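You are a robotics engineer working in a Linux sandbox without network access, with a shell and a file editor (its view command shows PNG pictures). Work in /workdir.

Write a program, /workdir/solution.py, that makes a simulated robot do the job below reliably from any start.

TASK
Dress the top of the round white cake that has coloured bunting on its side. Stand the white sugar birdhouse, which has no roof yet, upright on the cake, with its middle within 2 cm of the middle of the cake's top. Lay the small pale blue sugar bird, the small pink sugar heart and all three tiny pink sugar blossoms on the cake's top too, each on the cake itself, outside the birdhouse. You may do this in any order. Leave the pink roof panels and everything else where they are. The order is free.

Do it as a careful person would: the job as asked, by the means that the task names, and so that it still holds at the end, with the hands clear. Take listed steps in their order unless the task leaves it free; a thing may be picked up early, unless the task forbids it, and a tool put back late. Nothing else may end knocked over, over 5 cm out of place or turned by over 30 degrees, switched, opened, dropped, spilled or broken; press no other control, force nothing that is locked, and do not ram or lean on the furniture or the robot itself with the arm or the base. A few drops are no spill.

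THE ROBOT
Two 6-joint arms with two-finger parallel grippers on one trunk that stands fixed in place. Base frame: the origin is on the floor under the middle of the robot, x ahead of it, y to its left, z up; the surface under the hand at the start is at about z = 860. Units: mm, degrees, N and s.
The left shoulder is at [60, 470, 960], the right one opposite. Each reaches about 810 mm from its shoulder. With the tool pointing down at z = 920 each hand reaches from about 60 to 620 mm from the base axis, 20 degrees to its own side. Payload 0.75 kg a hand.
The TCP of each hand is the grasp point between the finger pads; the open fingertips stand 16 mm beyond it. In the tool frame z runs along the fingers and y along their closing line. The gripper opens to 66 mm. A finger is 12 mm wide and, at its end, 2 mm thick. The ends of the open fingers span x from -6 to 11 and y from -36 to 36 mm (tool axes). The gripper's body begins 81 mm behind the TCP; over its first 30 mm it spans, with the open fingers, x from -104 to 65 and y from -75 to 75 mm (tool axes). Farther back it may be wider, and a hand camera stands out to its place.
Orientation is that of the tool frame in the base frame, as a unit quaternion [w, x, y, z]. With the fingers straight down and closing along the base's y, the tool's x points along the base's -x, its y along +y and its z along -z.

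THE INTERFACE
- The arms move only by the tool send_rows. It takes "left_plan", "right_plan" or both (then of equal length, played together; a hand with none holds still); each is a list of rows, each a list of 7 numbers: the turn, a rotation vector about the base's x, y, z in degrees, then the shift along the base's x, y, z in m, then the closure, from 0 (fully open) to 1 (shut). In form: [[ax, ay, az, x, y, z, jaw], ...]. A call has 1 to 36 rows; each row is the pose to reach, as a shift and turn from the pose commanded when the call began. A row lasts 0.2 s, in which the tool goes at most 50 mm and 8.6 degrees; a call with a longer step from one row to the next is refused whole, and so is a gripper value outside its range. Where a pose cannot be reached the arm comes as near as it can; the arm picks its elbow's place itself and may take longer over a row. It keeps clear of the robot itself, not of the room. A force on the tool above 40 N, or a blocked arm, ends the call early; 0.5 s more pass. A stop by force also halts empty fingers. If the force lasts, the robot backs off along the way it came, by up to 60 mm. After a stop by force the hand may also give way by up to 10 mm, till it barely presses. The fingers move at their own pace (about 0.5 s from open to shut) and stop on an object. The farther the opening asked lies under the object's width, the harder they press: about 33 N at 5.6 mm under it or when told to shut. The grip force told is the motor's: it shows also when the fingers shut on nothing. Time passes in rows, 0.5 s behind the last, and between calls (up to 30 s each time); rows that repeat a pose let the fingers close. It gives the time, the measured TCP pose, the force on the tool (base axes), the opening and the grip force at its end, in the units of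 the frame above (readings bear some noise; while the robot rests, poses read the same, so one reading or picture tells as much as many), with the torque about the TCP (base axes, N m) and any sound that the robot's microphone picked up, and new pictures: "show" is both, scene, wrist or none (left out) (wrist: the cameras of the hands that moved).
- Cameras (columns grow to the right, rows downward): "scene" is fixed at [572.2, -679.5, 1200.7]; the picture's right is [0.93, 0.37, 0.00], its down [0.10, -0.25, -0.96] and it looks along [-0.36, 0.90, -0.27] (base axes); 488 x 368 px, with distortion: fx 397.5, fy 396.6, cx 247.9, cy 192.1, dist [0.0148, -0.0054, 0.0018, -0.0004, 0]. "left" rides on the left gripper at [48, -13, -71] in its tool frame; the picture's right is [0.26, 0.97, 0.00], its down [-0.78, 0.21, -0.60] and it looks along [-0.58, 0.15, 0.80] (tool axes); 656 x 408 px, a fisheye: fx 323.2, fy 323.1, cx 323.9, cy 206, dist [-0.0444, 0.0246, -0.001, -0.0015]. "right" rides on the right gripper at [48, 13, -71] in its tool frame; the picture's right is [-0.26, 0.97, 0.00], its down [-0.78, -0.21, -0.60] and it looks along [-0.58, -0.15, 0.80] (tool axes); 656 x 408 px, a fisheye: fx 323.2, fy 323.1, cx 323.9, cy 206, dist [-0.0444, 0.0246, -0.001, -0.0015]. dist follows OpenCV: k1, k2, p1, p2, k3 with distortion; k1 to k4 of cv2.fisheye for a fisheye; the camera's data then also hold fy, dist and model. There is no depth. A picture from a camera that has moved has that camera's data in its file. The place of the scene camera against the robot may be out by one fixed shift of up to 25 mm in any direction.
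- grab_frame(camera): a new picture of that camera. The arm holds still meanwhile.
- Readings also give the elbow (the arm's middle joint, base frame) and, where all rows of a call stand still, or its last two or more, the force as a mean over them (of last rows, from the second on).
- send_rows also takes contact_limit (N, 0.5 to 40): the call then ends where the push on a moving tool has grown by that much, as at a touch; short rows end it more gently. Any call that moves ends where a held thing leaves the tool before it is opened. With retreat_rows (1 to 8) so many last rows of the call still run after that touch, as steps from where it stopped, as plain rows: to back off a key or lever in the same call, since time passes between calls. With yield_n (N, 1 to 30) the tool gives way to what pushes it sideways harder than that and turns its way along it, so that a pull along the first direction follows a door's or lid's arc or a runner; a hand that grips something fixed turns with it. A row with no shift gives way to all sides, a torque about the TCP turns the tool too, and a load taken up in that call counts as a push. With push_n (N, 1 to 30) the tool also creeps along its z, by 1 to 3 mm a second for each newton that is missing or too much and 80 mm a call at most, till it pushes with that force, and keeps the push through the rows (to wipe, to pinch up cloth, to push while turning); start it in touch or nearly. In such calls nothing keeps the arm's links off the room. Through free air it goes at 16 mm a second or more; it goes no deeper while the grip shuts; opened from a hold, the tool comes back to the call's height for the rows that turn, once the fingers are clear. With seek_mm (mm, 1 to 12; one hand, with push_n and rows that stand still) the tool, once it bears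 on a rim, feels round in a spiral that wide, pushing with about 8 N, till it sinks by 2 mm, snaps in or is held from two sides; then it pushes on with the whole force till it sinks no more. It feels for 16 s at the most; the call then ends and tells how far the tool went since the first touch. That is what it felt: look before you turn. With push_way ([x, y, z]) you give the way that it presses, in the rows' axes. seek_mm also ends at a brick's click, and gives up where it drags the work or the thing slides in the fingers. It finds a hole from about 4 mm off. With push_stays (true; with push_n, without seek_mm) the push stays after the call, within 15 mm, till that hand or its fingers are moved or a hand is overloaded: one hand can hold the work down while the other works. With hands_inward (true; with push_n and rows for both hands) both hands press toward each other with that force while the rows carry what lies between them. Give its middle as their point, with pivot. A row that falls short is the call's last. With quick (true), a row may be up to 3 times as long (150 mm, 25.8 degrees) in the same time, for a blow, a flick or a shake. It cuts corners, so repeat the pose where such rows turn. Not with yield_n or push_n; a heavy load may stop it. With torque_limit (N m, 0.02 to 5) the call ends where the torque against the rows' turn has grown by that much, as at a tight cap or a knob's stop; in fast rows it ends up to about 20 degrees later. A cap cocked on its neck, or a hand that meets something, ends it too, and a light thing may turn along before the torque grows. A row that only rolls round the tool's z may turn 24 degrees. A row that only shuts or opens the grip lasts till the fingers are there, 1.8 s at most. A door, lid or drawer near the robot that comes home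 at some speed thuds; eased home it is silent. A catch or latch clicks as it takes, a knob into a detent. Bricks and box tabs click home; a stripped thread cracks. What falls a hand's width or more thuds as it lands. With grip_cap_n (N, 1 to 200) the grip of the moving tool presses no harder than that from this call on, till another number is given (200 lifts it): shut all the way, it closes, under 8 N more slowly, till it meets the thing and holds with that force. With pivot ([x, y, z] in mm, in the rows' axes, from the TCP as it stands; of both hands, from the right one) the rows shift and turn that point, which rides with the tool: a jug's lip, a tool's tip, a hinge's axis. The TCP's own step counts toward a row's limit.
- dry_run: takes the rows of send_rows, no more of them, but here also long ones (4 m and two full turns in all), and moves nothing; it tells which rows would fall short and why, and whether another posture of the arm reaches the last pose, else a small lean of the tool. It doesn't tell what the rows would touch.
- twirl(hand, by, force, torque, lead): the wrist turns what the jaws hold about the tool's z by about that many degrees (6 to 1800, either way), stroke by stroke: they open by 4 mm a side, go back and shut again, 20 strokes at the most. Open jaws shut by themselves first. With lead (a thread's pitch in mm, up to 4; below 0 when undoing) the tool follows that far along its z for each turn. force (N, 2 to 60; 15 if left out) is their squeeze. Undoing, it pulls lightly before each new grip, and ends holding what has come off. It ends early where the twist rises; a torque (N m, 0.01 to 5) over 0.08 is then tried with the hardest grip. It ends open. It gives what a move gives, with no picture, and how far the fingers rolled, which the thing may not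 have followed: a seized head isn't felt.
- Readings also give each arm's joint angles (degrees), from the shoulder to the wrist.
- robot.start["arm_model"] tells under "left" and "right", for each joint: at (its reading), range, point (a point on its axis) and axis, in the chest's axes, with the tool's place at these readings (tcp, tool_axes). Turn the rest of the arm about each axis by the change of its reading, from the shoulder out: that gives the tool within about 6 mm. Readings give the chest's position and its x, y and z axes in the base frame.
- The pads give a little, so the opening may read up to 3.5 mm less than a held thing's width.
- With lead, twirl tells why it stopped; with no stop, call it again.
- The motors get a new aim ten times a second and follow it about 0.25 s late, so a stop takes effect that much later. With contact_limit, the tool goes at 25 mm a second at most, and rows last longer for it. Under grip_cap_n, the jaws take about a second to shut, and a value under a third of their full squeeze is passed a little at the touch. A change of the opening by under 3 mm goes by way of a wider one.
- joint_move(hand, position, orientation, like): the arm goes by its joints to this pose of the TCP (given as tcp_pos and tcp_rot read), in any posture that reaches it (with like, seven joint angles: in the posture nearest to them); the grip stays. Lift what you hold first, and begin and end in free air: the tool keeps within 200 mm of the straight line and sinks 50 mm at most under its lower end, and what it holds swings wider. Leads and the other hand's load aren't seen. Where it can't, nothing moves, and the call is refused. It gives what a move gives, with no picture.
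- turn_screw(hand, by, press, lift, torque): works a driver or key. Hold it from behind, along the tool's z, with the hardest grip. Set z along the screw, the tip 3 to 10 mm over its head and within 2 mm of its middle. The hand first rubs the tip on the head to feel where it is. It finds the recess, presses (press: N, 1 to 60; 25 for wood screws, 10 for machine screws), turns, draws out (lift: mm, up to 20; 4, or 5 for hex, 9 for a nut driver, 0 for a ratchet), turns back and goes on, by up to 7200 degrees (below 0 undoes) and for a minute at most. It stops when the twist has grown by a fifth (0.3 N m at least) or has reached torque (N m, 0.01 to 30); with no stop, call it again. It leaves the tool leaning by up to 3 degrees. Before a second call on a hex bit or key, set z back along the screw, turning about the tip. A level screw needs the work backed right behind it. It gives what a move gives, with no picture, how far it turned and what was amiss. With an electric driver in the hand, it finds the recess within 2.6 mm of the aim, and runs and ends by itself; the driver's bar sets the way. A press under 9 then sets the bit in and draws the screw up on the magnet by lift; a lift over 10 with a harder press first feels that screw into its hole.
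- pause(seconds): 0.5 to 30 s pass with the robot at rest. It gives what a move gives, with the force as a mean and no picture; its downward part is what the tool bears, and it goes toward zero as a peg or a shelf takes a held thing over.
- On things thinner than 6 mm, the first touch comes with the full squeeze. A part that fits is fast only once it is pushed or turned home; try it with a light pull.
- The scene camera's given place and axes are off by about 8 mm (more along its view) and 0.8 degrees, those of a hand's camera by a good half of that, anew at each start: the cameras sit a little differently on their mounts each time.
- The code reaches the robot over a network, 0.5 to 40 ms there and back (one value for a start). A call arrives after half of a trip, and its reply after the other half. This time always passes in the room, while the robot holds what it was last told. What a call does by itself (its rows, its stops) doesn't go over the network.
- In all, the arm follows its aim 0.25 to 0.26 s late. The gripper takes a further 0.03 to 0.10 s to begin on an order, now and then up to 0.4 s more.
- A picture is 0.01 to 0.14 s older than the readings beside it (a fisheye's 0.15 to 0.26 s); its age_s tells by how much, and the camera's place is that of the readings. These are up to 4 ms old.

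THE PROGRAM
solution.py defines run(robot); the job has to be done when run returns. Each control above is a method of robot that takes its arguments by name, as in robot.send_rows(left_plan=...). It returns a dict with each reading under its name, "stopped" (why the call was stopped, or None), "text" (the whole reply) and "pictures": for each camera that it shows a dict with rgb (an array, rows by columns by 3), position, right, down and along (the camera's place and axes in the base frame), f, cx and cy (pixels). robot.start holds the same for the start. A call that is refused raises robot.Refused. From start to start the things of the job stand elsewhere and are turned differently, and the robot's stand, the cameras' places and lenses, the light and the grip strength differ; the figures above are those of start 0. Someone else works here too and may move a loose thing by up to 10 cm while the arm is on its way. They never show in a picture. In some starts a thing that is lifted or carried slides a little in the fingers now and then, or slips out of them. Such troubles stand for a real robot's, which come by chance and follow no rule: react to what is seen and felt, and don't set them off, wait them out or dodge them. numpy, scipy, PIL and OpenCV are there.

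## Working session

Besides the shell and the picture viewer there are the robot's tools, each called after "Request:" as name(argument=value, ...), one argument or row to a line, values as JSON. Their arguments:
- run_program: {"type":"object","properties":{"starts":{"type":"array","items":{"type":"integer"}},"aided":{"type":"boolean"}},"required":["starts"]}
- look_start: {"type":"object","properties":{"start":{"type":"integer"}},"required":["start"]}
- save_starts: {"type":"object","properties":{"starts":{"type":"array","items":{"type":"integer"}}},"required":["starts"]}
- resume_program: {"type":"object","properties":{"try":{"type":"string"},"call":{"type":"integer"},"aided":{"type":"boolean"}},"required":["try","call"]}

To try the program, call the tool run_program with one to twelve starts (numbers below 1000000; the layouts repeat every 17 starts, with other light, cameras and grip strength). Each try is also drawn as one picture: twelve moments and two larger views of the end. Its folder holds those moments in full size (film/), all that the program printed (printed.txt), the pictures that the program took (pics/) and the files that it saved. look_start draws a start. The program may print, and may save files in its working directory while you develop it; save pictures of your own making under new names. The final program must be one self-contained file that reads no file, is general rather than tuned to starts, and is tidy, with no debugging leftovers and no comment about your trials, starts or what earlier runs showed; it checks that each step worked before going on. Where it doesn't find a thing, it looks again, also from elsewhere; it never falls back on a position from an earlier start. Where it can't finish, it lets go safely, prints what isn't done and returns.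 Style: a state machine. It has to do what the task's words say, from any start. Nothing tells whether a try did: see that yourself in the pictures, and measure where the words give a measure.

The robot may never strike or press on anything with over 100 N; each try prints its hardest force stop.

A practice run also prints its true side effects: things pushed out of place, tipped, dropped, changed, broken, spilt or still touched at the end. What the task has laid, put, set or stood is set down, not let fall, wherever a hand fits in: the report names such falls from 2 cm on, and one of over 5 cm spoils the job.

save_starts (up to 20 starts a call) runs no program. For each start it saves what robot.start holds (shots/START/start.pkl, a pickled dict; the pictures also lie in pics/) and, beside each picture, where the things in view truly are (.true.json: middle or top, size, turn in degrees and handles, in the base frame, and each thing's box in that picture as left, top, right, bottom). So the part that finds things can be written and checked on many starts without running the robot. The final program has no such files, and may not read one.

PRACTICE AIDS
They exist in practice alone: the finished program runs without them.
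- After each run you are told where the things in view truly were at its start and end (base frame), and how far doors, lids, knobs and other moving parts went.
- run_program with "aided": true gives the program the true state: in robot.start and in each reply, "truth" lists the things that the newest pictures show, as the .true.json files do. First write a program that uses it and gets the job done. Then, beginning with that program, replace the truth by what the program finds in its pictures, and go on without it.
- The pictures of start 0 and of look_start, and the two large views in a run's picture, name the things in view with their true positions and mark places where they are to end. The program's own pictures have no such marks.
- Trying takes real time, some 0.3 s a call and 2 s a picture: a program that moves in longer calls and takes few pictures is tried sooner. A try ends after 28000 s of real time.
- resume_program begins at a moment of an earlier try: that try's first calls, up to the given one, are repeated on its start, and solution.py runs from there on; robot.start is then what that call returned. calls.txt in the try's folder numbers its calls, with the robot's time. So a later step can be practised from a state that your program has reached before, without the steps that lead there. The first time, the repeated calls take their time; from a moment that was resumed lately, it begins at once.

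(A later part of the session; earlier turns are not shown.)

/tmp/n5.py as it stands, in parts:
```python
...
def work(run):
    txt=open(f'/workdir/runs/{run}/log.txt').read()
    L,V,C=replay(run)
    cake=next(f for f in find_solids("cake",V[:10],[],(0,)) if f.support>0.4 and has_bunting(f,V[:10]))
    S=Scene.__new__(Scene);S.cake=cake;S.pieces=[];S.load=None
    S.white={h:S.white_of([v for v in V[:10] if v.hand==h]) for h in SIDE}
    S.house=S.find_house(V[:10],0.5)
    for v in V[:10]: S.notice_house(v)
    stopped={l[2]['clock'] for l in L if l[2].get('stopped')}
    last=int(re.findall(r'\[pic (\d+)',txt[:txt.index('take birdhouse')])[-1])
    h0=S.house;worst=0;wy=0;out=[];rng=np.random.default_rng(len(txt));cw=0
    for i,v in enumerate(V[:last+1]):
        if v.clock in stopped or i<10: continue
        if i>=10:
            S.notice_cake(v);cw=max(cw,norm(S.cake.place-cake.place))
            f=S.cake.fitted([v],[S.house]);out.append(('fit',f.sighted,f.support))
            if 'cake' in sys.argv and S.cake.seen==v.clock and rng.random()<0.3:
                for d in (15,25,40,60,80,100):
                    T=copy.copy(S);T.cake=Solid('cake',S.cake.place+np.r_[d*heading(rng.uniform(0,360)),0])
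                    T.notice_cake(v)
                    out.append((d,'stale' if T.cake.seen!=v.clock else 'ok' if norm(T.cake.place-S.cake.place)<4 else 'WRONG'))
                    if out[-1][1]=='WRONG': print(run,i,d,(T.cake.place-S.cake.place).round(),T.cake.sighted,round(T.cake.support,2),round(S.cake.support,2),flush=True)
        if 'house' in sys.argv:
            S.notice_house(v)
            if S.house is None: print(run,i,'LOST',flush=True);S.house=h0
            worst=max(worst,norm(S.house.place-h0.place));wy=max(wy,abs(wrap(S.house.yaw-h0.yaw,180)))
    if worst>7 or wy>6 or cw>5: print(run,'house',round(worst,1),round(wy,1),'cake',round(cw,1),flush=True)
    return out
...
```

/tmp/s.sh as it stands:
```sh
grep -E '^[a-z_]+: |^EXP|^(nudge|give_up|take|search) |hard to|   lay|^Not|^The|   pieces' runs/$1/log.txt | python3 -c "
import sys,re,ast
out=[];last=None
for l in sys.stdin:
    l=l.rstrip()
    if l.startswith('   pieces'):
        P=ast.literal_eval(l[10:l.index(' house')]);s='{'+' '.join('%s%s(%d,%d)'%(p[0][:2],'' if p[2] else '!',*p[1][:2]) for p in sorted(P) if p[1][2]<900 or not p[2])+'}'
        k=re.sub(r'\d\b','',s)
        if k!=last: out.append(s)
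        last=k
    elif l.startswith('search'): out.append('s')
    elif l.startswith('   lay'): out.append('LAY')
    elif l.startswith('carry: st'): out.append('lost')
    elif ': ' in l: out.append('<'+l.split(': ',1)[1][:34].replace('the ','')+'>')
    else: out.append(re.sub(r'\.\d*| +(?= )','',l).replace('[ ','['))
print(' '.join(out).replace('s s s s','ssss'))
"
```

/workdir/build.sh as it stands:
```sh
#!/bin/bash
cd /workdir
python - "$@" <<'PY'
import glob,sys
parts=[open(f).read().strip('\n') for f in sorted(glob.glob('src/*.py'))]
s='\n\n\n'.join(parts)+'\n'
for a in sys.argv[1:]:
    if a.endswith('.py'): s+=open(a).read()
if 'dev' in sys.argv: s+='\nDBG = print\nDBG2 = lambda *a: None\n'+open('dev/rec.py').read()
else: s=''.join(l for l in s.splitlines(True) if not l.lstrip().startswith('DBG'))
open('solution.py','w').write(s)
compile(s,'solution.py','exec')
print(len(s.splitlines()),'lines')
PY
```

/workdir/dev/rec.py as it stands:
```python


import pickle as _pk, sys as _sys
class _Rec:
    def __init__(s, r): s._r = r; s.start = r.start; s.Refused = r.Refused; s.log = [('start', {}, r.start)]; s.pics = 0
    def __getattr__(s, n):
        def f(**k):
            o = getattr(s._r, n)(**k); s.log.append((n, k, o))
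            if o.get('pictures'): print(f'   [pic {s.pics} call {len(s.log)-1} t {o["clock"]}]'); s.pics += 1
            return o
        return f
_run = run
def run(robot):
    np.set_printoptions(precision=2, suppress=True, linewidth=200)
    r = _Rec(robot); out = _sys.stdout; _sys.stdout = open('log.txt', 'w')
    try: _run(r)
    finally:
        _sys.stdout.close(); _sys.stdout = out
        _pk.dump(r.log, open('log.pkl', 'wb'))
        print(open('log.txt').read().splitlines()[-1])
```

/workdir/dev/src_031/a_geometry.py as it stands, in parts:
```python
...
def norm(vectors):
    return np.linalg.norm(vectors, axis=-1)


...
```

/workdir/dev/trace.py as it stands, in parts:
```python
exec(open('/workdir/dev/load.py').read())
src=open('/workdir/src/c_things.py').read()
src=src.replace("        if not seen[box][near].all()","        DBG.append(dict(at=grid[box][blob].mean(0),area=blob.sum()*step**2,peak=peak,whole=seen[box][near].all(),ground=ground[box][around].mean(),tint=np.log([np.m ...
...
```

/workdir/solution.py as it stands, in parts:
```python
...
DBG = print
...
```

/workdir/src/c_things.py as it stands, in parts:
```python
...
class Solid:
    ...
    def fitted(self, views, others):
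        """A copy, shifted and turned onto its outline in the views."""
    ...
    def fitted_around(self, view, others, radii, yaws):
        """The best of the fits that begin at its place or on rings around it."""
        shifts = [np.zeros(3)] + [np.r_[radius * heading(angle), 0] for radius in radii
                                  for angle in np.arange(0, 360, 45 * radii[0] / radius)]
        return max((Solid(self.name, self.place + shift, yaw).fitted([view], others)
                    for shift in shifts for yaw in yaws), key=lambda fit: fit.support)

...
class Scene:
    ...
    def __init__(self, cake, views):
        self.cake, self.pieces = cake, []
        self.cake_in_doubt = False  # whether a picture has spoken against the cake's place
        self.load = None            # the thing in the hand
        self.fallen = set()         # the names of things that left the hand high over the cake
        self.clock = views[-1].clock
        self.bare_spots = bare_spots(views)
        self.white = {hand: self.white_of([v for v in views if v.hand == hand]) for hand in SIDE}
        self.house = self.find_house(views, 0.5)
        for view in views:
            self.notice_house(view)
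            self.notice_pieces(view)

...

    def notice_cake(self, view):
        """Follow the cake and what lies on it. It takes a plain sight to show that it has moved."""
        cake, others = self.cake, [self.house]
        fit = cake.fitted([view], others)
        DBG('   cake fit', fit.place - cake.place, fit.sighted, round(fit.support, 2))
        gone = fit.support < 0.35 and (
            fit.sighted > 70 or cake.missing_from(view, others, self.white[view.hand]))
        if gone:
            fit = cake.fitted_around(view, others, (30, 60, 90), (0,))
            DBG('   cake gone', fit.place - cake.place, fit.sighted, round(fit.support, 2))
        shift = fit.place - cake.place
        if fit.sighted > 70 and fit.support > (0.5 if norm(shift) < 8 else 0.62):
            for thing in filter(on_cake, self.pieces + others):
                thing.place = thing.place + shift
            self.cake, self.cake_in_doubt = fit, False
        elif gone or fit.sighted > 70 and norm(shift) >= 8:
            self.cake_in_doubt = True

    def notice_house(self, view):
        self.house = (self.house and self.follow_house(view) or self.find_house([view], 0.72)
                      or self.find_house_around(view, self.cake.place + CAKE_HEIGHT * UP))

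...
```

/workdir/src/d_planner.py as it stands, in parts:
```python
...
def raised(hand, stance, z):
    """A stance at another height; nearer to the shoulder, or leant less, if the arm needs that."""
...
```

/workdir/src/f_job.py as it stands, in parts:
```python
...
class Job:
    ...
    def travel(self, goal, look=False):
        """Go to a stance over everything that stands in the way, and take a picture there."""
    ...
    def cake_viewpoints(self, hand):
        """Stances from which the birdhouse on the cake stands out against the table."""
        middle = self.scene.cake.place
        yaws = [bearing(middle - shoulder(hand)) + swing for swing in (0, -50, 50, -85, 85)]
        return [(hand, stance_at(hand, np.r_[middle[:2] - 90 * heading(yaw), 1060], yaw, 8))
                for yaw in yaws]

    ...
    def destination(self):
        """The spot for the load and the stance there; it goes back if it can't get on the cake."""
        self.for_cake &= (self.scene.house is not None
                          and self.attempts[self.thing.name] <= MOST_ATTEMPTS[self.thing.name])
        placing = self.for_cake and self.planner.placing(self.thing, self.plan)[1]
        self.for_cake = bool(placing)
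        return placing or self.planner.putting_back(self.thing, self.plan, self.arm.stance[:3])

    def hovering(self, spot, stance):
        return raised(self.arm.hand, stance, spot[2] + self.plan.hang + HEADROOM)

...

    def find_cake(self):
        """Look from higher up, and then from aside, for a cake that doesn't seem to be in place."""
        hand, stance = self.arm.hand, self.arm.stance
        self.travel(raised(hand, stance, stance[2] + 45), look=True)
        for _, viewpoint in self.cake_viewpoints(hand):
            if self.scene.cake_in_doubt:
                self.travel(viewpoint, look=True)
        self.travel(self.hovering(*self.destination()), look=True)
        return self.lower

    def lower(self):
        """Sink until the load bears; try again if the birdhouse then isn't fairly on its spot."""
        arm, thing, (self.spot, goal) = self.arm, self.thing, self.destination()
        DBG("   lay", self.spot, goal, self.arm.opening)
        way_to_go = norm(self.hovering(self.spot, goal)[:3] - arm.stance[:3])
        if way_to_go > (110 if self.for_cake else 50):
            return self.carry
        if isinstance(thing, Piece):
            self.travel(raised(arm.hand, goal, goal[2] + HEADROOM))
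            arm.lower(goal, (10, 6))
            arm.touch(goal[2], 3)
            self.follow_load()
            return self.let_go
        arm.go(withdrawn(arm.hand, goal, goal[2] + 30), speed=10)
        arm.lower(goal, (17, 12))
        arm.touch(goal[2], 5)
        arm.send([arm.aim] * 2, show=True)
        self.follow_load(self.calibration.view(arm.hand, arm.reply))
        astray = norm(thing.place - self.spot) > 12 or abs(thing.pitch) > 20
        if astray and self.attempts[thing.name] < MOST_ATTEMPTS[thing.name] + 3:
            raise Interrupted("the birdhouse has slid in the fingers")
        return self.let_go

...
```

```bash
cd /workdir && for r in runs/039*; do echo "== $r"; bash /tmp/s.sh $(basename $r); grep -E "^(carry|find_cake|lower|EXP|verify)|cake (fit|gone)|held" $r/log.txt | awk '/^(carry|find_cake)/{on=1} /^(verify)/{on=0} on' | cut -c1-100 ; done
```

```text
== runs/039_start122
{bi(471,316) bl(392,-231) bl(463,284) bl(468,-162) he(353,281)} <bird isn't under hand> {bi(460,395) bl(392,-231) bl(463,283) bl(468,-162) he(353,281)} take bird [460 394 882 26 0] LAY {bl(392,-231) bl(463,283) bl(468,-162) he(353,281)} take heart [354 279 882 -93 0] LAY {bl(392,-231) bl(463,284) bl(468,-162)} take blossom [464 283 882 -20 8] EXP cake belief shifted LAY The blossom is hard to see where it was set down {bl(392,-231) bl(443,54) bl(468,-162)} take blossom [469 -162 882 77 8] LAY {bl(392,-231) bl(443,54)} take blossom [392 -231 882 36 15] LAY {bl(443,54)} nudge blossom [436 72 882 -120 38] nudge blossom [438 69 882 -120 38] {bl(446,48)} nudge blossom [440 66 882 -120 38] nudge blossom [442 59 882 -120 38] {bl(453,37)} nudge blossom [446 55 882 -120 38] nudge blossom [477 39 882 -120 38] nudge blossom [478 39 882 -120 38] EXP house belief shifted EXP forget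 house <birdhouse isn't under hand> ssss take birdhouse [371 -96 973 180 26] EXP cake belief shifted LAY The birdhouse is hard to see where it was set down ssss s s s {bi!(292,52) bl(458,31)} ssss nudge blossom [476 40 882 -120 38] <blossom can't be taken as it i> take birdhouse [323 82 1073 -124 0] LAY {bl(456,33)} nudge blossom [477 39 882 -120 38] nudge blossom [476 37 882 -120 38] nudge blossom [476 37 882 -120 38] nudge blossom [477 39 882 -120 38] nudge blossom [477 40 882 -120 38] nudge blossom [477 39 882 -120 38] nudge blossom [476 37 882 -120 38] nudge blossom [476 37 882 -120 38] nudge blossom [476 37 882 -120 38] nudge blossom [477 39 882 -120 38] nudge blossom [477 39 882 -120 38] nudge blossom [476 37 882 -120 38] nudge blossom [477 39 882 -120 38] nudge blossom [477 39 882 -120 38] nudge blossom [476 37 882 -120 38] nudge blossom [477 39 882 -120 38] take birdhouse [285 238 973 -61 0] LAY <blossom>
carry bird [460. 394. 877.  25.   0.]
   cake fit [1.03 0.47 0.  ] 68 0.79
lower bird [ 299.   59.  977. -120.    0.]
carry heart [355. 279. 875. -93.   0.]
   cake fit [-0.03  1.13  0.  ] 138 0.89
lower heart [ 323.   92.  977. -100.    0.]
carry blossom [464. 283. 877. -22.   8.]
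EXP cake belief shifted
   cake fit [19.52  5.83  0.  ] 40 0.13
lower blossom [414.  71. 977. -40.   8.]
carry blossom [ 469. -162.  876.   81.    8.]
   cake fit [-0.68 -4.31  0.  ] 121 0.83
lower blossom [323.   9. 977.  60.   8.]
carry blossom [ 392. -231.  876.   33.   15.]
   cake fit [-1.39 -1.35  0.  ] 84 0.79
lower blossom [373.   6. 977.  60.  15.]
carry birdhouse [381. -83. 897. 180.  26.]
EXP cake belief shifted
   held [-0.23 -1.59  2.58 -0.7  -0.08 -0.49] [0.73]
   cake fit [ 5.51 -7.41  0.  ] 38 0.04
lower birdhouse [ 316.   64. 1059.   60.   26.]
   held [1.28 0.45 1.16 0.26 2.02 0.54] [0.73]
carry birdhouse [ 323.   82.  997. -124.    0.]
   held [ 1.07  0.02  1.02  0.41 -2.56  0.53] [0.97]
   cake fit [-0.08 -1.69  0.  ] 9 0.43
lower birdhouse [285. 240. 959. -64.   0.]
   held [ 0.24 -0.09 -0.38  1.54 -0.25 -0.31] [1.07]
carry birdhouse [285. 238. 897. -61.   0.]
   held [-1.27  0.01  2.09  2.92 -1.08 -2.21] [0.93]
   cake fit [-2.43  0.38  0.  ] 41 0.77
lower birdhouse [ 336.   67. 1059.  -35.    0.]
   held [-0.   -2.66  1.34  0.48  1.11 -1.61] [1.08]
== runs/039_start126
{bi(420,126) bl(240,-73) bl(433,-110) bl(481,238) he(260,150)} take bird [419 128 882 -70 15] LAY {bl(240,-73) bl(433,-110) bl(481,236) he(260,150)} <heart isn't under hand> {bl(240,-73) bl(433,-110) bl(481,236) he(342,124)} take heart [343 126 882 -124 15] LAY {bl(240,-73) bl(433,-110) bl(481,236)} take blossom [481 236 882 -21 8] EXP cake belief shifted LAY The blossom is hard to see where it was set down {bl(240,-73) bl(329,92) bl(433,-110)} take blossom [327 91 882 -93 21] LAY {bl(240,-73) bl(433,-110)} take blossom [241 -73 882 51 8] LAY {bl(435,-110)} EXP house belief shifted <birdhouse has been moved> s s take birdhouse [455 -155 973 -1 8] LAY take blossom [436 -110 882 80 21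] LAY {} take birdhouse [466 -240 973 28 15] EXP cake belief shifted LAY LAY <bird has been moved> take birdhouse [318 -180 973 29 8] LAY The cake is dressed
carry bird [419. 127. 876. -70.  15.]
   cake fit [2.44 2.76 0.  ] 50 0.5
lower bird [ 293.   17.  977. -120.   15.]
carry heart [ 343.  125.  874. -126.   15.]
   cake fit [ 2.81 -1.07  0.  ] 50 0.79
lower heart [387.  -4. 977. -40.  15.]
carry blossom [481. 235. 875. -18.   8.]
EXP cake belief shifted
   cake fit [-2.15  7.61  0.  ] 65 0.09
lower blossom [384.  70. 977. -80.   8.]
carry blossom [326.  90. 875. -94.  21.]
   cake fit [ 2.3 -1.2  0. ] 56 0.82
lower blossom [368. -37. 977. -60.  21.]
carry blossom [241. -73. 876.  51.   8.]
   cake fit [-0.17  0.15  0.  ] 150 0.88
lower blossom [314. -47. 977.  60.   8.]
carry birdhouse [ 455. -155.  897.   -1.    8.]
   held [-0.49 -0.04  0.69  0.65 -0.24 -0.15] [1.02]
   cake fit [ 0.13 -0.16  0.  ] 55 0.81
lower birdhouse [ 465. -240.  959.   29.    8.]
   held [ 0.09 -0.53  0.72  1.07 -0.58  0.11] [1.08]
carry blossom [ 436. -110.  876.   79.   21.]
   cake fit [0.67 1.1  0.  ] 73 0.81
lower blossom [324.  42. 977.  40.  21.]
carry birdhouse [ 466. -239.  897.   28.   15.]
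EXP cake belief shifted
   held [-0.46  0.88  3.21 -1.85 -1.4   1.7 ] [0.78]
   cake fit [ 2.16 -0.95  0.  ] 52 0.06
lower birdhouse [ 310.   15. 1059.   60.   15.]
carry birdhouse [ 310.   15. 1059.   60.   15.]
   held [ 0.39  1.32 -0.33  0.82 -0.15  0.55] [0.9]
   cake fit [-0.    1.46  0.  ] 78 0.1
   cake gone [ 24.65 -25.59   0.  ] 74 0.86
lower birdhouse [ 314. -179.  959.   28.   14.]
   held [ 0.06 -1.09 -0.03  0.65 -0.39  0.81] [0.93]
carry birdhouse [ 318. -180.  897.   29.    8.]
   held [-0.15  1.17  1.24 -0.67 -1.08  1.89] [0.91]
   cake fit [0.8 0.3 0. ] 57 0.83
lower birdhouse [ 325.  -25. 1059.   65.    8.]
   held [-0.14  0.56  0.84 -0.85 -0.93  1.38] [1.03]
== runs/039_start128
{bi(436,194) bl(403,-277) bl(467,-137) bl(501,142) he(372,182)} take bird [435 191 882 44 8] LAY {bl(403,-277) bl(467,-137) bl(499,140) he(372,182)} take heart [374 181 882 -77 8] LAY {bl(403,-277) bl(467,-137) bl(499,140)} take blossom [501 141 882 -20 15] EXP cake belief shifted LAY {bl(403,-277) bl(467,-137)} take bird [422 1 982 48 21] LAY take blossom [466 -136 882 60 15] LAY {bl(403,-277)} take blossom [402 -277 882 37 8] LAY {} EXP house belief shifted <birdhouse has been moved> take birdhouse [544 -97 973 -1 26] EXP cake belief shifted LAY The birdhouse is hard to see where it was set down ssss s {he!(332,9)} s s s take birdhouse [355 9 1073 54 21] LAY {} take birdhouse [378 -179 973 51 21] LAY The cake is dressed
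carry bird [435. 191. 876.  43.   8.]
   cake fit [-1.17  1.72  0.  ] 83 0.86
lower bird [ 355.   38.  977. -120.    8.]
carry heart [373. 180. 874. -76.   8.]
   cake fit [-0.42  1.32  0.  ] 87 0.77
lower heart [337.   3. 977. -80.   8.]
carry blossom [500. 140. 875. -19.  15.]
EXP cake belief shifted
   cake fit [-8.63 -1.98  0.  ] 83 0.12
   cake gone [-21.05 -30.83   0.  ] 103 0.74
lower blossom [431.  76. 977. -80.  15.]
carry bird [422.   1. 977.  53.  21.]
   cake fit [-1.04 -0.91  0.  ] 62 0.47
lower bird [429. -25. 977.  60.  21.]
carry blossom [ 465. -136.  877.   60.   15.]
   cake fit [-1.1  -0.26  0.  ] 112 0.78
lower blossom [363. -40. 977.  60.  15.]
carry blossom [ 402. -276.  875.   36.    8.]
   cake fit [-2.46 -0.48  0.  ] 84 0.73
lower blossom [402. -44. 977.  40.   8.]
carry birdhouse [547. -95. 897.  -1.  26.]
EXP cake belief shifted
   held [-1.84 -0.35  0.91  1.68 -1.24  0.06] [0.71]
   cake fit [ 5.08 -0.81  0.  ] 39 0.16
lower birdhouse [ 362.   26. 1059.   50.   26.]
   held [ 0.34 -2.81 -0.94  0.99 -0.74 -1.01] [0.83]
carry birdhouse [365.  27. 997.  54.  21.]
   held [-3.07  1.61  4.05 -0.44 -2.18  0.42] [0.81]
   cake fit [-2.87  0.61  0.  ] 45 0.79
lower birdhouse [ 375. -180.  959.   54.   21.]
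   held [-0.91  0.37  0.07 -0.61 -1.13  0.31] [0.89]
carry birdhouse [ 378. -178.  897.   51.   21.]
   held [ 0.11 -0.24  0.94 -0.68 -1.97 -1.29] [0.8]
   cake fit [4.35 2.61 0.  ] 50 0.61
lower birdhouse [ 383.   -3. 1059.   50.   21.]
   held [-1.43  2.18  2.62 -1.16 -3.74  0.63] [0.84]
== runs/039_start132
{bi(512,204) bl(416,-114) bl(428,306) bl(471,-274) he(435,104)} take bird [513 205 882 -62 0] LAY {bl(416,-114) bl(428,306) bl(471,-274) he(435,104)} take heart [434 103 882 -165 8] LAY {bl(416,-114) bl(428,306) bl(471,-274)} take blossom [429 305 882 -9 15] EXP cake belief shifted LAY The blossom is hard to see where it was set down {bl(416,-114) bl(448,23) bl(471,-274)} take blossom [447 22 882 -121 26] LAY {bl(416,-114) bl(471,-274)} take blossom [472 -273 882 75 0] LAY {bl(416,-115)} EXP house belief shifted <birdhouse has been moved> take birdhouse [481 -165 973 0 8] LAY take blossom [417 -114 882 106 15] LAY {} take birdhouse [466 -238 973 30 8] EXP cake belief shifted LAY The birdhouse is hard to see where it was set down take birdhouse [311 3 1073 54 15] LAY take birdhouse [314 -177 973 54 8] LAY The cake is dressed
carry bird [513. 205. 878. -61.   0.]
   cake fit [-0.26  2.65  0.  ] 104 0.9
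lower bird [ 296.   18.  977. -100.    0.]
carry heart [ 434.  104.  876. -166.    8.]
   cake fit [ 0.84 -0.54  0.  ] 121 0.83
lower heart [ 365.   42.  977. -120.    8.]
carry blossom [429. 305. 877. -10.  15.]
EXP cake belief shifted
   cake fit [19.2  6.7  0. ] 50 0.16
lower blossom [408.  19. 977. -60.  15.]
carry blossom [ 448.   21.  880. -117.   26.]
   cake fit [2.45 0.52 0.  ] 55 0.82
lower blossom [372. -39. 977. -60.  26.]
carry blossom [ 471. -273.  876.   74.    0.]
   cake fit [-1.56 -2.66  0.  ] 134 0.84
lower blossom [316. -43. 977.  60.   0.]
carry birdhouse [ 481. -165.  897.    0.    8.]
   held [-0.72 -0.57  0.66 -0.32 -1.72 -0.78] [1.]
   cake fit [-2.21 -0.89  0.  ] 39 0.76
lower birdhouse [ 465. -240.  959.   30.    8.]
   held [-0.16  1.58  0.66  0.86 -0.29  1.93] [1.05]
carry blossom [ 416. -114.  876.  108.   15.]
   cake fit [1.47 2.01 0.  ] 48 0.7
lower blossom [388. -12. 977.  60.  15.]
carry birdhouse [ 466. -237.  897.   30.    8.]
EXP cake belief shifted
   held [-0.94  0.12  1.1  -0.55 -1.76 -0.97] [0.89]
   cake fit [-0.47 -0.03  0.  ] 38 0.0
lower birdhouse [ 306.    7. 1059.   55.   13.]
   held [2.21 0.32 0.45 0.46 2.91 1.91] [0.98]
carry birdhouse [321.  21. 997.  54.  15.]
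   held [-3.97 -1.75  3.72  0.55 -1.43  1.24] [0.94]
   cake fit [-1.38 -0.88  0.  ] 20 0.62
lower birdhouse [ 315. -180.  959.   54.   15.]
   held [ 0.05  1.67 -0.84 -0.53 -0.3   1.2 ] [1.03]
carry birdhouse [ 314. -177.  897.   54.    8.]
   held [ 0.82 -0.19  1.18 -0.21 -0.66 -1.11] [0.88]
   cake fit [-2.04 -1.29  0.  ] 43 0.78
lower birdhouse [ 326.  -24. 1059.   55.    8.]
   held [ 1.57  1.11  0.53 -1.19  1.57  0.83] [0.98]
```

```bash
cd /workdir && python - <<'EOF'
p='/workdir/src/c_things.py';s=open(p).read()
old=s[s.index('    def notice_cake(self, view):'):s.index('    def notice_house(self, view):')]
new='''    def notice_cake(self, view):
        """Follow the cake and what lies on it. It takes a plain sight to show that it has moved."""
        fit = self.cake.fitted([view], [self.house])
        DBG('   cake fit', fit.place - self.cake.place, fit.sighted, round(fit.support, 2))
        self.cake_in_doubt = fit.sighted > 15 and (
            fit.support < 0.3 or norm(fit.place - self.cake.place) > 8)
        if self.cake_in_doubt:
            fit = self.cake.fitted_around(view, [self.house], (30, 60, 90), (0,))
            DBG('   cake gone', fit.place - self.cake.place, fit.sighted, round(fit.support, 2))
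        if fit.sighted > 70 and fit.support > (0.62 if self.cake_in_doubt else 0.5):
            for thing in filter(on_cake, self.pieces + [self.house]):
                thing.place = thing.place + (fit.place - self.cake.place)
            self.cake, self.cake_in_doubt = fit, False

'''
s=s.replace(old,new)
s=s.replace("# whether a picture has spoken against the cake's place","# whether the newest picture speaks against the cake's place")
open(p,'w').write(s)
p='/workdir/src/f_job.py';s=open(p).read()
s=s.replace('''            if self.scene.cake_in_doubt:
                self.travel(viewpoint, look=True)''','''            if self.scene.cake.seen < self.scene.clock:
                self.travel(viewpoint, look=True)''')
open(p,'w').write(s)
p='/tmp/n5.py';s=open(p).read()
s=s.replace("S.notice_cake(v);cw=","S.notice_cake(v);out.append(('doubt',i in carry,bool(S.cake_in_doubt)));cw=")
s=s.replace("    h0=S.house;","    carry={int(x) for x in re.findall(r'carry .*\\n   \\[pic (\\d+)',txt)}\n    h0=S.house;")
s=s.replace("S.cake.seen==v.clock and rng.random()<0.3","i in carry and rng.random()<0.4")
s=s.replace("'stale' if T.cake.seen!=v.clock","('doubt' if T.cake_in_doubt else 'stale') if T.cake.seen!=v.clock").replace("S.cake.place)<4","S.cake.place)<7")
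s+="print(Counter(o for o in O if o[0]=='doubt'))\n"
open(p,'w').write(s)
EOF
time OMP_NUM_THREADS=1 OPENBLAS_NUM_THREADS=1 timeout 550 python /tmp/n5.py cake
```

```text
028_start54 house 0 0 cake 5.1
029_start60 house 0 0 cake 6.4
889 423 [0.38 0.41 0.44 0.45 0.47 0.48 0.49 0.5  0.5  0.51 0.51 0.51 0.53 0.53 0.54 0.54 0.54 0.54 0.54 0.54 0.56 0.56 0.56 0.57 0.57 0.57 0.57 0.57 0.57 0.58]
15 {'ok': 44, 'doubt': 42, 'stale': 1}
25 {'ok': 45, 'doubt': 41, 'stale': 1}
40 {'ok': 44, 'doubt': 43}
60 {'ok': 44, 'doubt': 42, 'stale': 1}
80 {'ok': 45, 'doubt': 40, 'stale': 2}
100 {'ok': 43, 'doubt': 41, 'stale': 3}
Counter({('doubt', False, False): 701, ('doubt', True, False): 184, ('doubt', False, True): 3, ('doubt', True, True): 1})
real	3m34.244s
user	6m47.802s
sys	0m2.875s
```

```bash
cd /workdir && ./build.sh dev dev/exp_belief.py
```

```text
1922 lines
```

Request:
run_program(
  starts=[122,126,132],
)

```text
start 122: the program ran to its end; ended at 470 s after 184 calls; force stops 0; side effects: none; picture: runs/040_start122/film.png
truly, at the start (base frame, mm): sugar bird middle [465.0, 319.0, 862.0], turned 65.0 degrees; display cake top top [340.0, 50.0, 960.0], turned -90.0 degrees; sugar blossom middle [386.0, -229.0, 862.0], turned 106.0 degrees; sugar blossom middle [462.0, -161.0, 862.0], turned -64.0 degrees; sugar blossom middle [457.0, 284.0, 862.0], turned 14.0 degrees; sugar heart middle [346.0, 281.0, 861.0], turned -48.0 degrees; sugar birdhouse middle [374.0, -83.0, 905.0], turned 0.0 degrees; display cake middle [340.0, 50.0, 910.0], turned -90.0 degrees; drying pad middle [635.0, 245.0, 869.0], turned -94.0 degrees; sugar roof panel middle [642.0, -103.0, 877.0], turned -84.0 degrees
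truly, at the end (base frame, mm): sugar bird middle [294.0, 57.0, 962.0], turned -76.0 degrees; display cake top top [341.0, 50.0, 960.0], turned -90.0 degrees; sugar blossom middle [363.0, 7.0, 962.0], turned 132.0 degrees; sugar blossom middle [316.0, 5.0, 962.0], turned -84.0 degrees; sugar blossom middle [388.0, 50.0, 962.0], turned -25.0 degrees; sugar heart middle [315.0, 94.0, 961.0], turned -57.0 degrees; sugar birdhouse middle [340.0, 52.0, 1005.0], turned -120.0 degrees
truly, parts that move: plunger button slides from 0 (shut) to 5 (open) mm: -0 at the start, -0 to -0 on the way, -0 at the end; turntable plate turns from 0 (shut) to 360 (open) degrees: -0 at the start, -0 to -0 on the way, -0 at the end
The cake is dressed.

start 126: the program ran to its end; ended at 459 s after 197 calls; force stops 0; side effects: none; picture: runs/040_start126/film.png
truly, at the start (base frame, mm): sugar bird middle [423.0, 130.0, 862.0], turned -25.0 degrees; display cake top top [340.0, 0.0, 960.0], turned -90.0 degrees; sugar blossom middle [243.0, -71.0, 862.0], turned -93.0 degrees; sugar blossom middle [480.0, 241.0, 862.0], turned -19.0 degrees; sugar heart middle [259.0, 153.0, 861.0], turned -173.0 degrees; sugar birdhouse middle [459.0, -151.0, 905.0], turned 0.0 degrees; display cake middle [340.0, 0.0, 910.0], turned -90.0 degrees; sugar roof panel middle [642.0, -153.0, 877.0], turned -84.0 degrees
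truly, at the end (base frame, mm): sugar bird middle [303.0, 26.0, 962.0], turned -75.0 degrees; display cake top top [340.0, 0.0, 960.0], turned -90.0 degrees; sugar blossom middle [364.0, -43.0, 962.0], turned -85.0 degrees; sugar blossom middle [315.0, -43.0, 962.0], turned -156.0 degrees; sugar blossom middle [390.0, 2.0, 962.0], turned -59.0 degrees; sugar heart middle [365.0, 45.0, 961.0], turned 145.0 degrees; sugar birdhouse middle [339.0, -2.0, 1005.0], turned 61.0 degrees
truly, parts that move: plunger button slides from 0 (shut) to 5 (open) mm: -0 at the start, -0 to -0 on the way, -0 at the end; turntable plate turns from 0 (shut) to 360 (open) degrees: -0 at the start, -0 to -0 on the way, -0 at the end
The cake is dressed.

start 132: the program ran to its end; ended at 601 s after 254 calls; force stops 0; side effects: none; picture: runs/040_start132/film.png
truly, at the start (base frame, mm): sugar bird middle [510.0, 203.0, 862.0], turned 162.0 degrees; display cake top top [340.0, 0.0, 960.0], turned -90.0 degrees; sugar blossom middle [471.0, -271.0, 862.0], turned -32.0 degrees; sugar blossom middle [428.0, 307.0, 862.0], turned -81.0 degrees; sugar heart middle [434.0, 107.0, 861.0], turned -122.0 degrees; sugar birdhouse middle [481.0, -163.0, 905.0], turned 0.0 degrees; display cake middle [340.0, 0.0, 910.0], turned -90.0 degrees; drying pad middle [635.0, 195.0, 869.0], turned -94.0 degrees; sugar disc middle [660.0, 197.0, 876.0], turned -90.0 degrees
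truly, at the end (base frame, mm): sugar bird middle [293.0, 22.0, 962.0], turned 125.0 degrees; display cake top top [340.0, 0.0, 960.0], turned -89.0 degrees; sugar blossom middle [315.0, -44.0, 962.0], turned -48.0 degrees; sugar blossom middle [386.0, -1.0, 962.0], turned -132.0 degrees; sugar heart middle [367.0, 48.0, 961.0], turned -76.0 degrees; sugar birdhouse middle [340.0, 1.0, 1005.0], turned 65.0 degrees
truly, parts that move: plunger button slides from 0 (shut) to 5 (open) mm: -0 at the start, -0 to -0 on the way, -0 at the end; turntable plate turns from 0 (shut) to 360 (open) degrees: -0 at the start, -0 to -0 on the way, -0 at the end; kitchen scale tare button slides from 0 (shut) to 2 (open) mm: -0 at the start, -0 to -0 on the way, -0 at the end
The cake is dressed.
```

```bash
cd /workdir && for r in runs/040*; do echo "== $r"; bash /tmp/s.sh $(basename $r); grep -E "^(carry|find_cake|lower|EXP|verify)|cake (fit|gone)|held" $r/log.txt | awk '/^EXP cake/{on=1} /^(verify)/{on=0} on' | cut -c1-100 ; done
```

```text
== runs/040_start122
{bi(471,316) bl(392,-231) bl(463,284) bl(468,-162) he(353,282)} <bird isn't under hand> {bi(431,368) bl(392,-231) bl(463,282) bl(468,-162) he(353,282)} take bird [430 368 882 1 0] LAY {bl(392,-231) bl(463,284) bl(468,-162) he(353,282)} take heart [354 279 882 -94 0] LAY {bl(392,-231) bl(462,285) bl(468,-162)} take blossom [464 283 882 -23 8] EXP cake belief shifted LAY {bl(392,-231) bl(468,-162)} take blossom [470 -161 882 80 8] LAY {bl(392,-231)} take blossom [392 -230 882 34 15] LAY {} EXP house belief shifted EXP forget house <birdhouse isn't under hand> s s s take birdhouse [370 -95 973 180 26] EXP cake belief shifted LAY The cake is dressed
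EXP cake belief shifted
   cake fit [22.38  3.43  0.  ] 41 0.08
   cake gone [-17.6 -32.7   0. ] 36 0.73
find_cake blossom [415.  70. 977. -40.   8.]
   cake fit [ -4.55 -13.62   0.  ] 64 0.07
   cake gone [-18.21 -31.96   0.  ] 61 0.84
   cake fit [  3.16 -12.28   0.  ] 132 0.04
   cake gone [-20.97 -30.42   0.  ] 128 0.87
   cake fit [ 3.21 -2.13  0.  ] 49 0.79
lower blossom [395.  50. 977. -60.   8.]
EXP cake belief shifted
   held [-0.61 -1.93  3.83 -0.37  0.31 -0.27] [0.71]
   cake fit [ 4.52 -7.01  0.  ] 39 0.08
   cake gone [ 26.49 -29.41   0.  ] 38 0.7
find_cake birdhouse [ 316.   64. 1059.   60.   26.]
   held [-0.04  0.72  0.24 -0.2  -0.09 -0.2 ] [0.76]
   cake fit [ 4.24 -5.79  0.  ] 33 0.07
   cake gone [ 26.41 -29.64   0.  ] 31 0.72
   held [-1.35  0.87  0.28 -0.11  0.47 -0.23] [0.75]
   cake fit [0. 0. 0.] 0 0.0
   held [ 0.94  0.14  0.19  1.15 -0.43  1.  ] [0.84]
   cake fit [-0.02 -0.01  0.  ] 48 0.0
   cake gone [-74.22  69.82   0.  ] 54 0.08
   held [ 0.67 -2.2  -0.86  0.22  0.72 -0.01] [0.8]
   cake fit [0. 0. 0.] 0 0.0
   held [-0.74  0.88  0.48 -0.67 -0.38 -0.6 ] [0.81]
   cake fit [-0.78 -0.03  0.  ] 86 0.0
   cake gone [ 24.35 -26.5    0.  ] 79 0.81
   held [ 0.36 -0.01  0.15  0.24 -0.37  0.05] [0.74]
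   cake fit [ 3.77 -0.18  0.  ] 34 0.74
lower birdhouse [ 345.   50. 1059.   60.   27.]
   held [ 0.13 -0.4   0.06 -0.19 -0.58  0.53] [0.76]
== runs/040_start126
{bi(420,126) bl(240,-72) bl(433,-109) bl(481,238) he(260,150)} <bird isn't under hand> {bi(475,206) bl(240,-72) bl(433,-109) bl(481,237) he(260,150)} take bird [475 209 882 -74 0] LAY {bl(240,-72) bl(433,-109) bl(481,237) he(260,150)} take heart [260 148 882 -39 8] LAY {bl(240,-72) bl(433,-109) bl(481,237)} take blossom [481 237 882 -19 15] EXP cake belief shifted LAY {bl(240,-72) bl(433,-109)} take blossom [241 -72 882 49 8] LAY {bl(435,-109)} EXP house belief shifted <birdhouse has been moved> s s take birdhouse [455 -155 973 -1 8] LAY {bl(435,-111)} take blossom [437 -108 882 114 8] LAY {} take birdhouse [464 -236 973 29 8] EXP cake belief shifted LAY The cake is dressed
EXP cake belief shifted
   cake fit [17.04  3.53  0.  ] 54 0.12
   cake gone [-18.9  -32.49   0.  ] 42 0.78
find_cake blossom [409.  28. 977. -40.  15.]
   cake fit [-11.15 -14.25   0.  ] 70 0.05
   cake gone [-19.73 -31.78   0.  ] 70 0.85
   cake fit [-3.95 -2.25  0.  ] 150 0.06
   cake gone [-20.01 -30.2    0.  ] 136 0.92
   cake fit [ 1.24 -3.18  0.  ] 48 0.72
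lower blossom [389.  -2. 977. -60.  15.]
EXP cake belief shifted
   held [ 0.32  0.46  2.51 -0.16 -0.89  0.6 ] [0.89]
   cake fit [ 3.91 -5.    0.  ] 51 0.05
   cake gone [ 26.18 -24.8    0.  ] 51 0.81
find_cake birdhouse [ 307.    8. 1059.   60.   13.]
   held [-0.19  0.3   0.13 -0.19  0.12  0.46] [0.95]
   cake fit [ 2.58 -4.12  0.  ] 81 0.04
   cake gone [ 24.67 -25.93   0.  ] 87 0.88
   held [ 0.88 -0.63  0.35 -0.06  0.18 -0.77] [0.93]
   cake fit [-0.23  0.45  0.  ] 79 0.87
lower birdhouse [ 325.  -29. 1059.   60.    7.]
   held [-0.8   0.18  0.15  0.35 -0.37 -1.28] [1.04]
== runs/040_start132
{bi(512,204) bl(416,-114) bl(427,306) bl(471,-274) he(435,104)} take bird [513 205 882 -61 0] LAY {bl(416,-114) bl(427,306) bl(471,-274) he(435,104)} take heart [433 103 882 -165 8] LAY {bl(416,-114) bl(427,306) bl(471,-274)} take blossom [428 305 882 -7 15] EXP cake belief shifted LAY {bl(416,-114) bl(471,-274)} take blossom [472 -273 882 75 0] LAY {bl(416,-115)} EXP house belief shifted <birdhouse has been moved> s take birdhouse [481 -165 973 0 8] LAY take blossom [417 -114 882 107 8] LAY {} take birdhouse [465 -237 973 31 8] EXP cake belief shifted LAY The birdhouse is hard to see where it was set down {bi!(293,28)} take birdhouse [311 4 1073 64 15] LAY {} take birdhouse [313 -176 973 64 8] LAY The cake is dressed
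EXP cake belief shifted
   cake fit [16.1   4.76  0.  ] 49 0.13
   cake gone [-18.93 -31.55   0.  ] 41 0.75
find_cake blossom [410.  29. 977. -40.  15.]
   cake fit [-11.87 -18.     0.  ] 73 0.08
   cake gone [-20.24 -30.87   0.  ] 72 0.86
   cake fit [ 0.81 -0.38  0.  ] 49 0.74
lower blossom [389.  -2. 977. -60.  15.]
EXP cake belief shifted
   held [ 0.26  0.47  0.63 -1.26 -0.68  0.82] [0.88]
   cake fit [ 4.19 -5.57  0.  ] 36 0.06
   cake gone [ 24.31 -25.41   0.  ] 35 0.74
find_cake birdhouse [ 308.    6. 1059.   65.   13.]
   held [-0.49  1.82  0.28 -0.19  0.11  1.44] [0.92]
   cake fit [-0.8   9.76  0.  ] 56 0.07
   cake gone [ 23.01 -25.84   0.  ] 44 0.75
   held [ 0.27 -0.22 -0.22 -1.33  0.5   0.72] [0.95]
   cake fit [-0.04  0.    0.  ] 6 0.0
   held [-0.45  1.96  0.09 -0.63 -0.91  2.75] [0.92]
   cake fit [0. 0. 0.] 0 0.0
   held [ 0.04 -0.63 -0.3  -1.53 -0.52 -1.41] [0.86]
   cake fit [4.16 4.06 0.  ] 0 0.0
   held [-0.31  1.48 -0.81 -0.85  0.42 -0.8 ] [1.01]
   cake fit [-0.23 -0.04  0.  ] 80 0.0
   cake gone [ 26.58 -21.49   0.  ] 51 0.79
   held [ 0.01  1.44  0.11  0.07 -0.2   0.76] [0.89]
   cake fit [0. 0. 0.] 0 0.0
   held [ 0.35  0.51  0.15 -1.76  0.6   1.65] [0.9]
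   cake fit [ 3.99 -5.53  0.  ] 35 0.06
   cake gone [ 24.3  -25.56   0.  ] 33 0.73
lower birdhouse [ 307.    3. 1059.   65.   12.]
   held [ 1.14  0.3   0.26 -0.43  4.32  1.88] [0.92]
```

```bash
cd /workdir && python - <<'EOF'
p='/workdir/src/c_things.py';s=open(p).read()
s=s.replace('''        if fit.sighted > 70 and fit.support > (0.62 if self.cake_in_doubt else 0.5):
''','''        if fit.support > 0.69 if self.cake_in_doubt else fit.support > 0.5 and fit.sighted > 70:
''')
open(p,'w').write(s)
p='/workdir/src/f_job.py';s=open(p).read()
old=s[s.index('    def find_cake(self):'):s.index('    def lower(self):')]
new='''    def find_cake(self):
        """Look for the cake from higher up and from aside; failing that, put the load back."""
        hand, stance = self.arm.hand, self.arm.stance
        aside = [viewpoint for _, viewpoint in self.cake_viewpoints(hand)]
        for viewpoint in [raised(hand, stance, stance[2] + 45)] + aside:
            self.travel(viewpoint, look=True)
            if self.scene.cake.seen == self.scene.clock:
                self.travel(self.hovering(*self.destination()), look=True)
                return self.lower
        self.for_cake = False
        return self.carry

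'''
s=s.replace(old,new)
open(p,'w').write(s)
EOF
sed -i 's/i in carry and rng.random()<0.4/(i in carry and rng.random()<0.3 or rng.random()<0.1)/' /tmp/n5.py
time OMP_NUM_THREADS=1 OPENBLAS_NUM_THREADS=1 timeout 560 python /tmp/n5.py cake
```

```text
028_start54 house 0 0 cake 5.1
029_start60 house 0 0 cake 6.4
030_start7345 31 15 [4. 6. 0.] 57 0.77 0.64
030_start7345 31 25 [4. 6. 0.] 58 0.74 0.64
030_start7345 31 40 [4. 6. 0.] 57 0.75 0.64
030_start7345 31 60 [4. 6. 0.] 55 0.81 0.64
030_start7345 31 80 [4. 6. 0.] 55 0.76 0.64
030_start7345 31 100 [4. 6. 0.] 57 0.75 0.64
889 423 [0.38 0.41 0.44 0.45 0.47 0.48 0.49 0.5  0.5  0.51 0.51 0.51 0.53 0.53 0.54 0.54 0.54 0.54 0.54 0.54 0.56 0.56 0.56 0.57 0.57 0.57 0.57 0.57 0.57 0.58]
15 {'ok': 87, 'doubt': 21, 'stale': 20, 'WRONG': 1}
25 {'ok': 86, 'stale': 17, 'doubt': 25, 'WRONG': 1}
40 {'ok': 84, 'doubt': 25, 'stale': 19, 'WRONG': 1}
60 {'ok': 84, 'doubt': 27, 'stale': 17, 'WRONG': 1}
80 {'ok': 87, 'doubt': 25, 'stale': 16, 'WRONG': 1}
100 {'ok': 77, 'doubt': 29, 'stale': 22, 'WRONG': 1}
Counter({('doubt', False, False): 701, ('doubt', True, False): 184, ('doubt', False, True): 3, ('doubt', True, True): 1})
real	3m29.931s
user	6m52.055s
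sys	0m2.696s
```

```bash
cd /workdir && python - <<'EOF'
p='/workdir/src/c_things.py';s=open(p).read()
s=s.replace('''        if fit.support > 0.69 if self.cake_in_doubt else fit.support > 0.5 and fit.sighted > 70:
''','''            found = fit.support > 0.69
        else:
            found = fit.support > 0.5 and fit.sighted > 70
        if found:
''')
open(p,'w').write(s)
EOF
./build.sh; awk 'length>100' solution.py; grep -n -E "DBG|EXP|truth|open\(|pickle" solution.py; python -m pyflakes solution.py 2>&1 | head; diff dev/solution_031.py solution.py; cp solution.py dev/solution_041.py; rm -rf dev/src_041; cp -r src dev/src_041
python -c "
import random
random.seed(5)
L=list(range(17));random.shuffle(L);L+= [3,7,9,13,15,1,10]
S=[17*random.randrange(30000,58000)+l for l in L];print(S[:12],S[12:],L)"
```

```text
1856 lines
python3.13: No module named pyflakes
556a557,563
>     def fitted_around(self, view, others, radii, yaws):
>         """The best of the fits that begin at its place or on rings around it."""
>         shifts = [np.zeros(3)] + [np.r_[radius * heading(angle), 0] for radius in radii
>                                   for angle in np.arange(0, 360, 45 * radii[0] / radius)]
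>         return max((Solid(self.name, self.place + shift, yaw).fitted([view], others)
>                     for shift in shifts for yaw in yaws), key=lambda fit: fit.support)
> 
771a779
>         self.cake_in_doubt = False  # whether the newest picture speaks against the cake's place
792,797c800,803
<     def find_house_on_cake(self, view):
<         top = self.cake.place + CAKE_HEIGHT * UP
<         places = [top] + [top + np.r_[30 * heading(angle), 0] for angle in range(0, 360, 45)]
<         fit = max((Solid("birdhouse", place, yaw).fitted([view], [self.cake])
<                    for place in places for yaw in (0, 45, 90, 135)), key=lambda fit: fit.support)
<         return fit if fit.support > 0.72 and norm(fit.place - top) < 60 else None
---
>     def find_house_around(self, view, middle):
>         fit = Solid("birdhouse", middle).fitted_around(view, [self.cake], (30,), (0, 45, 90, 135))
>         plain = fit.support > 0.72 and (fit.sighted > 60 or on_cake(fit))
>         return fit if plain and norm(fit.place - middle) < 60 else None
803a810,811
>         if thing is self.house:
>             self.house = None
806c814,815
<         self.forget(thing)
---
>         if isinstance(thing, Piece):
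>             self.forget(thing)
821,822c830
<         if self.load is self.house:
<             self.house = None
---
>         self.forget(self.load)
834a843
>         """Follow the cake and what lies on it. It takes a plain sight to show that it has moved."""
836,838c845,852
<         if fit.support < 0.45 and self.cake.missing_from(view, [self.house], self.white[view.hand]):
<             fit = find_solids("cake", [view], [self.house], (0,))[0]
<         if fit.support > 0.5 and fit.sighted > 70:
---
>         self.cake_in_doubt = fit.sighted > 15 and (
>             fit.support < 0.3 or norm(fit.place - self.cake.place) > 8)
>         if self.cake_in_doubt:
>             fit = self.cake.fitted_around(view, [self.house], (30, 60, 90), (0,))
>             found = fit.support > 0.69
>         else:
>             found = fit.support > 0.5 and fit.sighted > 70
>         if found:
841c855
<             self.cake = fit
---
>             self.cake, self.cake_in_doubt = fit, False
844,850c858,873
<         if self.house:
<             fit = self.house.fitted([view], [self.cake])
<             if fit.support > 0.66 and (fit.sighted > 42 or on_cake(fit)):
<                 self.house = fit
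<             elif self.house.missing_from(view, [self.cake], self.white[view.hand]):
<                 self.house = None
<         self.house = self.house or self.find_house([view], 0.72) or self.find_house_on_cake(view)
---
>         self.house = (self.house and self.follow_house(view) or self.find_house([view], 0.72)
>                       or self.find_house_around(view, self.cake.place + CAKE_HEIGHT * UP))
> 
>     def follow_house(self, view):
>         """The birdhouse as a view shows it, or as it was if that can't tell; None if it's gone."""
>         house = self.house
>         fit = house.fitted([view], [self.cake])
>         unmoved = norm(fit.place - house.place) < 6 and abs(fit.yaw - house.yaw) < 6
>         close_up = norm(view.place - house.place) < 240 and not on_cake(house)
>         if (fit.support > 0.66 and (fit.sighted > 42 or on_cake(fit))
>                 or unmoved and close_up and fit.support > 0.58 and fit.sighted > 28):
>             return fit
>         if house.missing_from(view, [self.cake], self.white[view.hand]):
>             return None
>         doubtful = fit.sighted > 42 and fit.support < 0.58 and not on_cake(house)
>         return doubtful and self.find_house_around(view, house.place) or house
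958,961c981,985
<     """A stance at another height, drawn towards the shoulder as far as the arm's reach demands."""
<     stance = np.r_[stance[:2], z, stance[3:]]
<     for _ in range(70):
<         q = stance_joints(hand, stance)
---
>     """A stance at another height; nearer to the shoulder, or leant less, if the arm needs that."""
>     outward = heading(bearing(stance[:2] - shoulder(hand)[:2]))
>     for share, back in itertools.product((1, 0.75, 0.5, 0.25, 0), range(0, 211, 3)):
>         moved = np.r_[stance[:2] - back * outward, z, stance[3], share * stance[4]]
>         q = stance_joints(hand, moved)
964,965c988
<         stance[:2] -= 3 * heading(bearing(stance[:2] - shoulder(hand)[:2]))
<     return stance
---
>     return moved
1567c1590
<             raise Interrupted(f"the {self.thing.name} or the birdhouse has been moved")
---
>             raise Interrupted(f"the {'birdhouse' if thing else self.thing.name} has been moved")
1732c1755,1767
<         return self.lower
---
>         return self.find_cake if self.for_cake and self.scene.cake_in_doubt else self.lower
> 
>     def find_cake(self):
>         """Look for the cake from higher up and from aside; failing that, put the load back."""
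>         hand, stance = self.arm.hand, self.arm.stance
>         aside = [viewpoint for _, viewpoint in self.cake_viewpoints(hand)]
>         for viewpoint in [raised(hand, stance, stance[2] + 45)] + aside:
>             self.travel(viewpoint, look=True)
>             if self.scene.cake.seen == self.scene.clock:
>                 self.travel(self.hovering(*self.destination()), look=True)
>                 return self.lower
>         self.for_cake = False
>         return self.carry
[647357, 722094, 812893, 566803, 829703, 648899, 517298, 917306, 630724, 737358, 665702, 611432] [936560, 726952, 598905, 934433, 954048, 550072, 587306, 854225, 853957, 757807, 580568, 583671] [14, 2, 4, 6, 1, 9, 5, 3, 7, 0, 16, 10, 13, 15, 12, 11, 8, 3, 7, 9, 13, 15, 1, 10]
```

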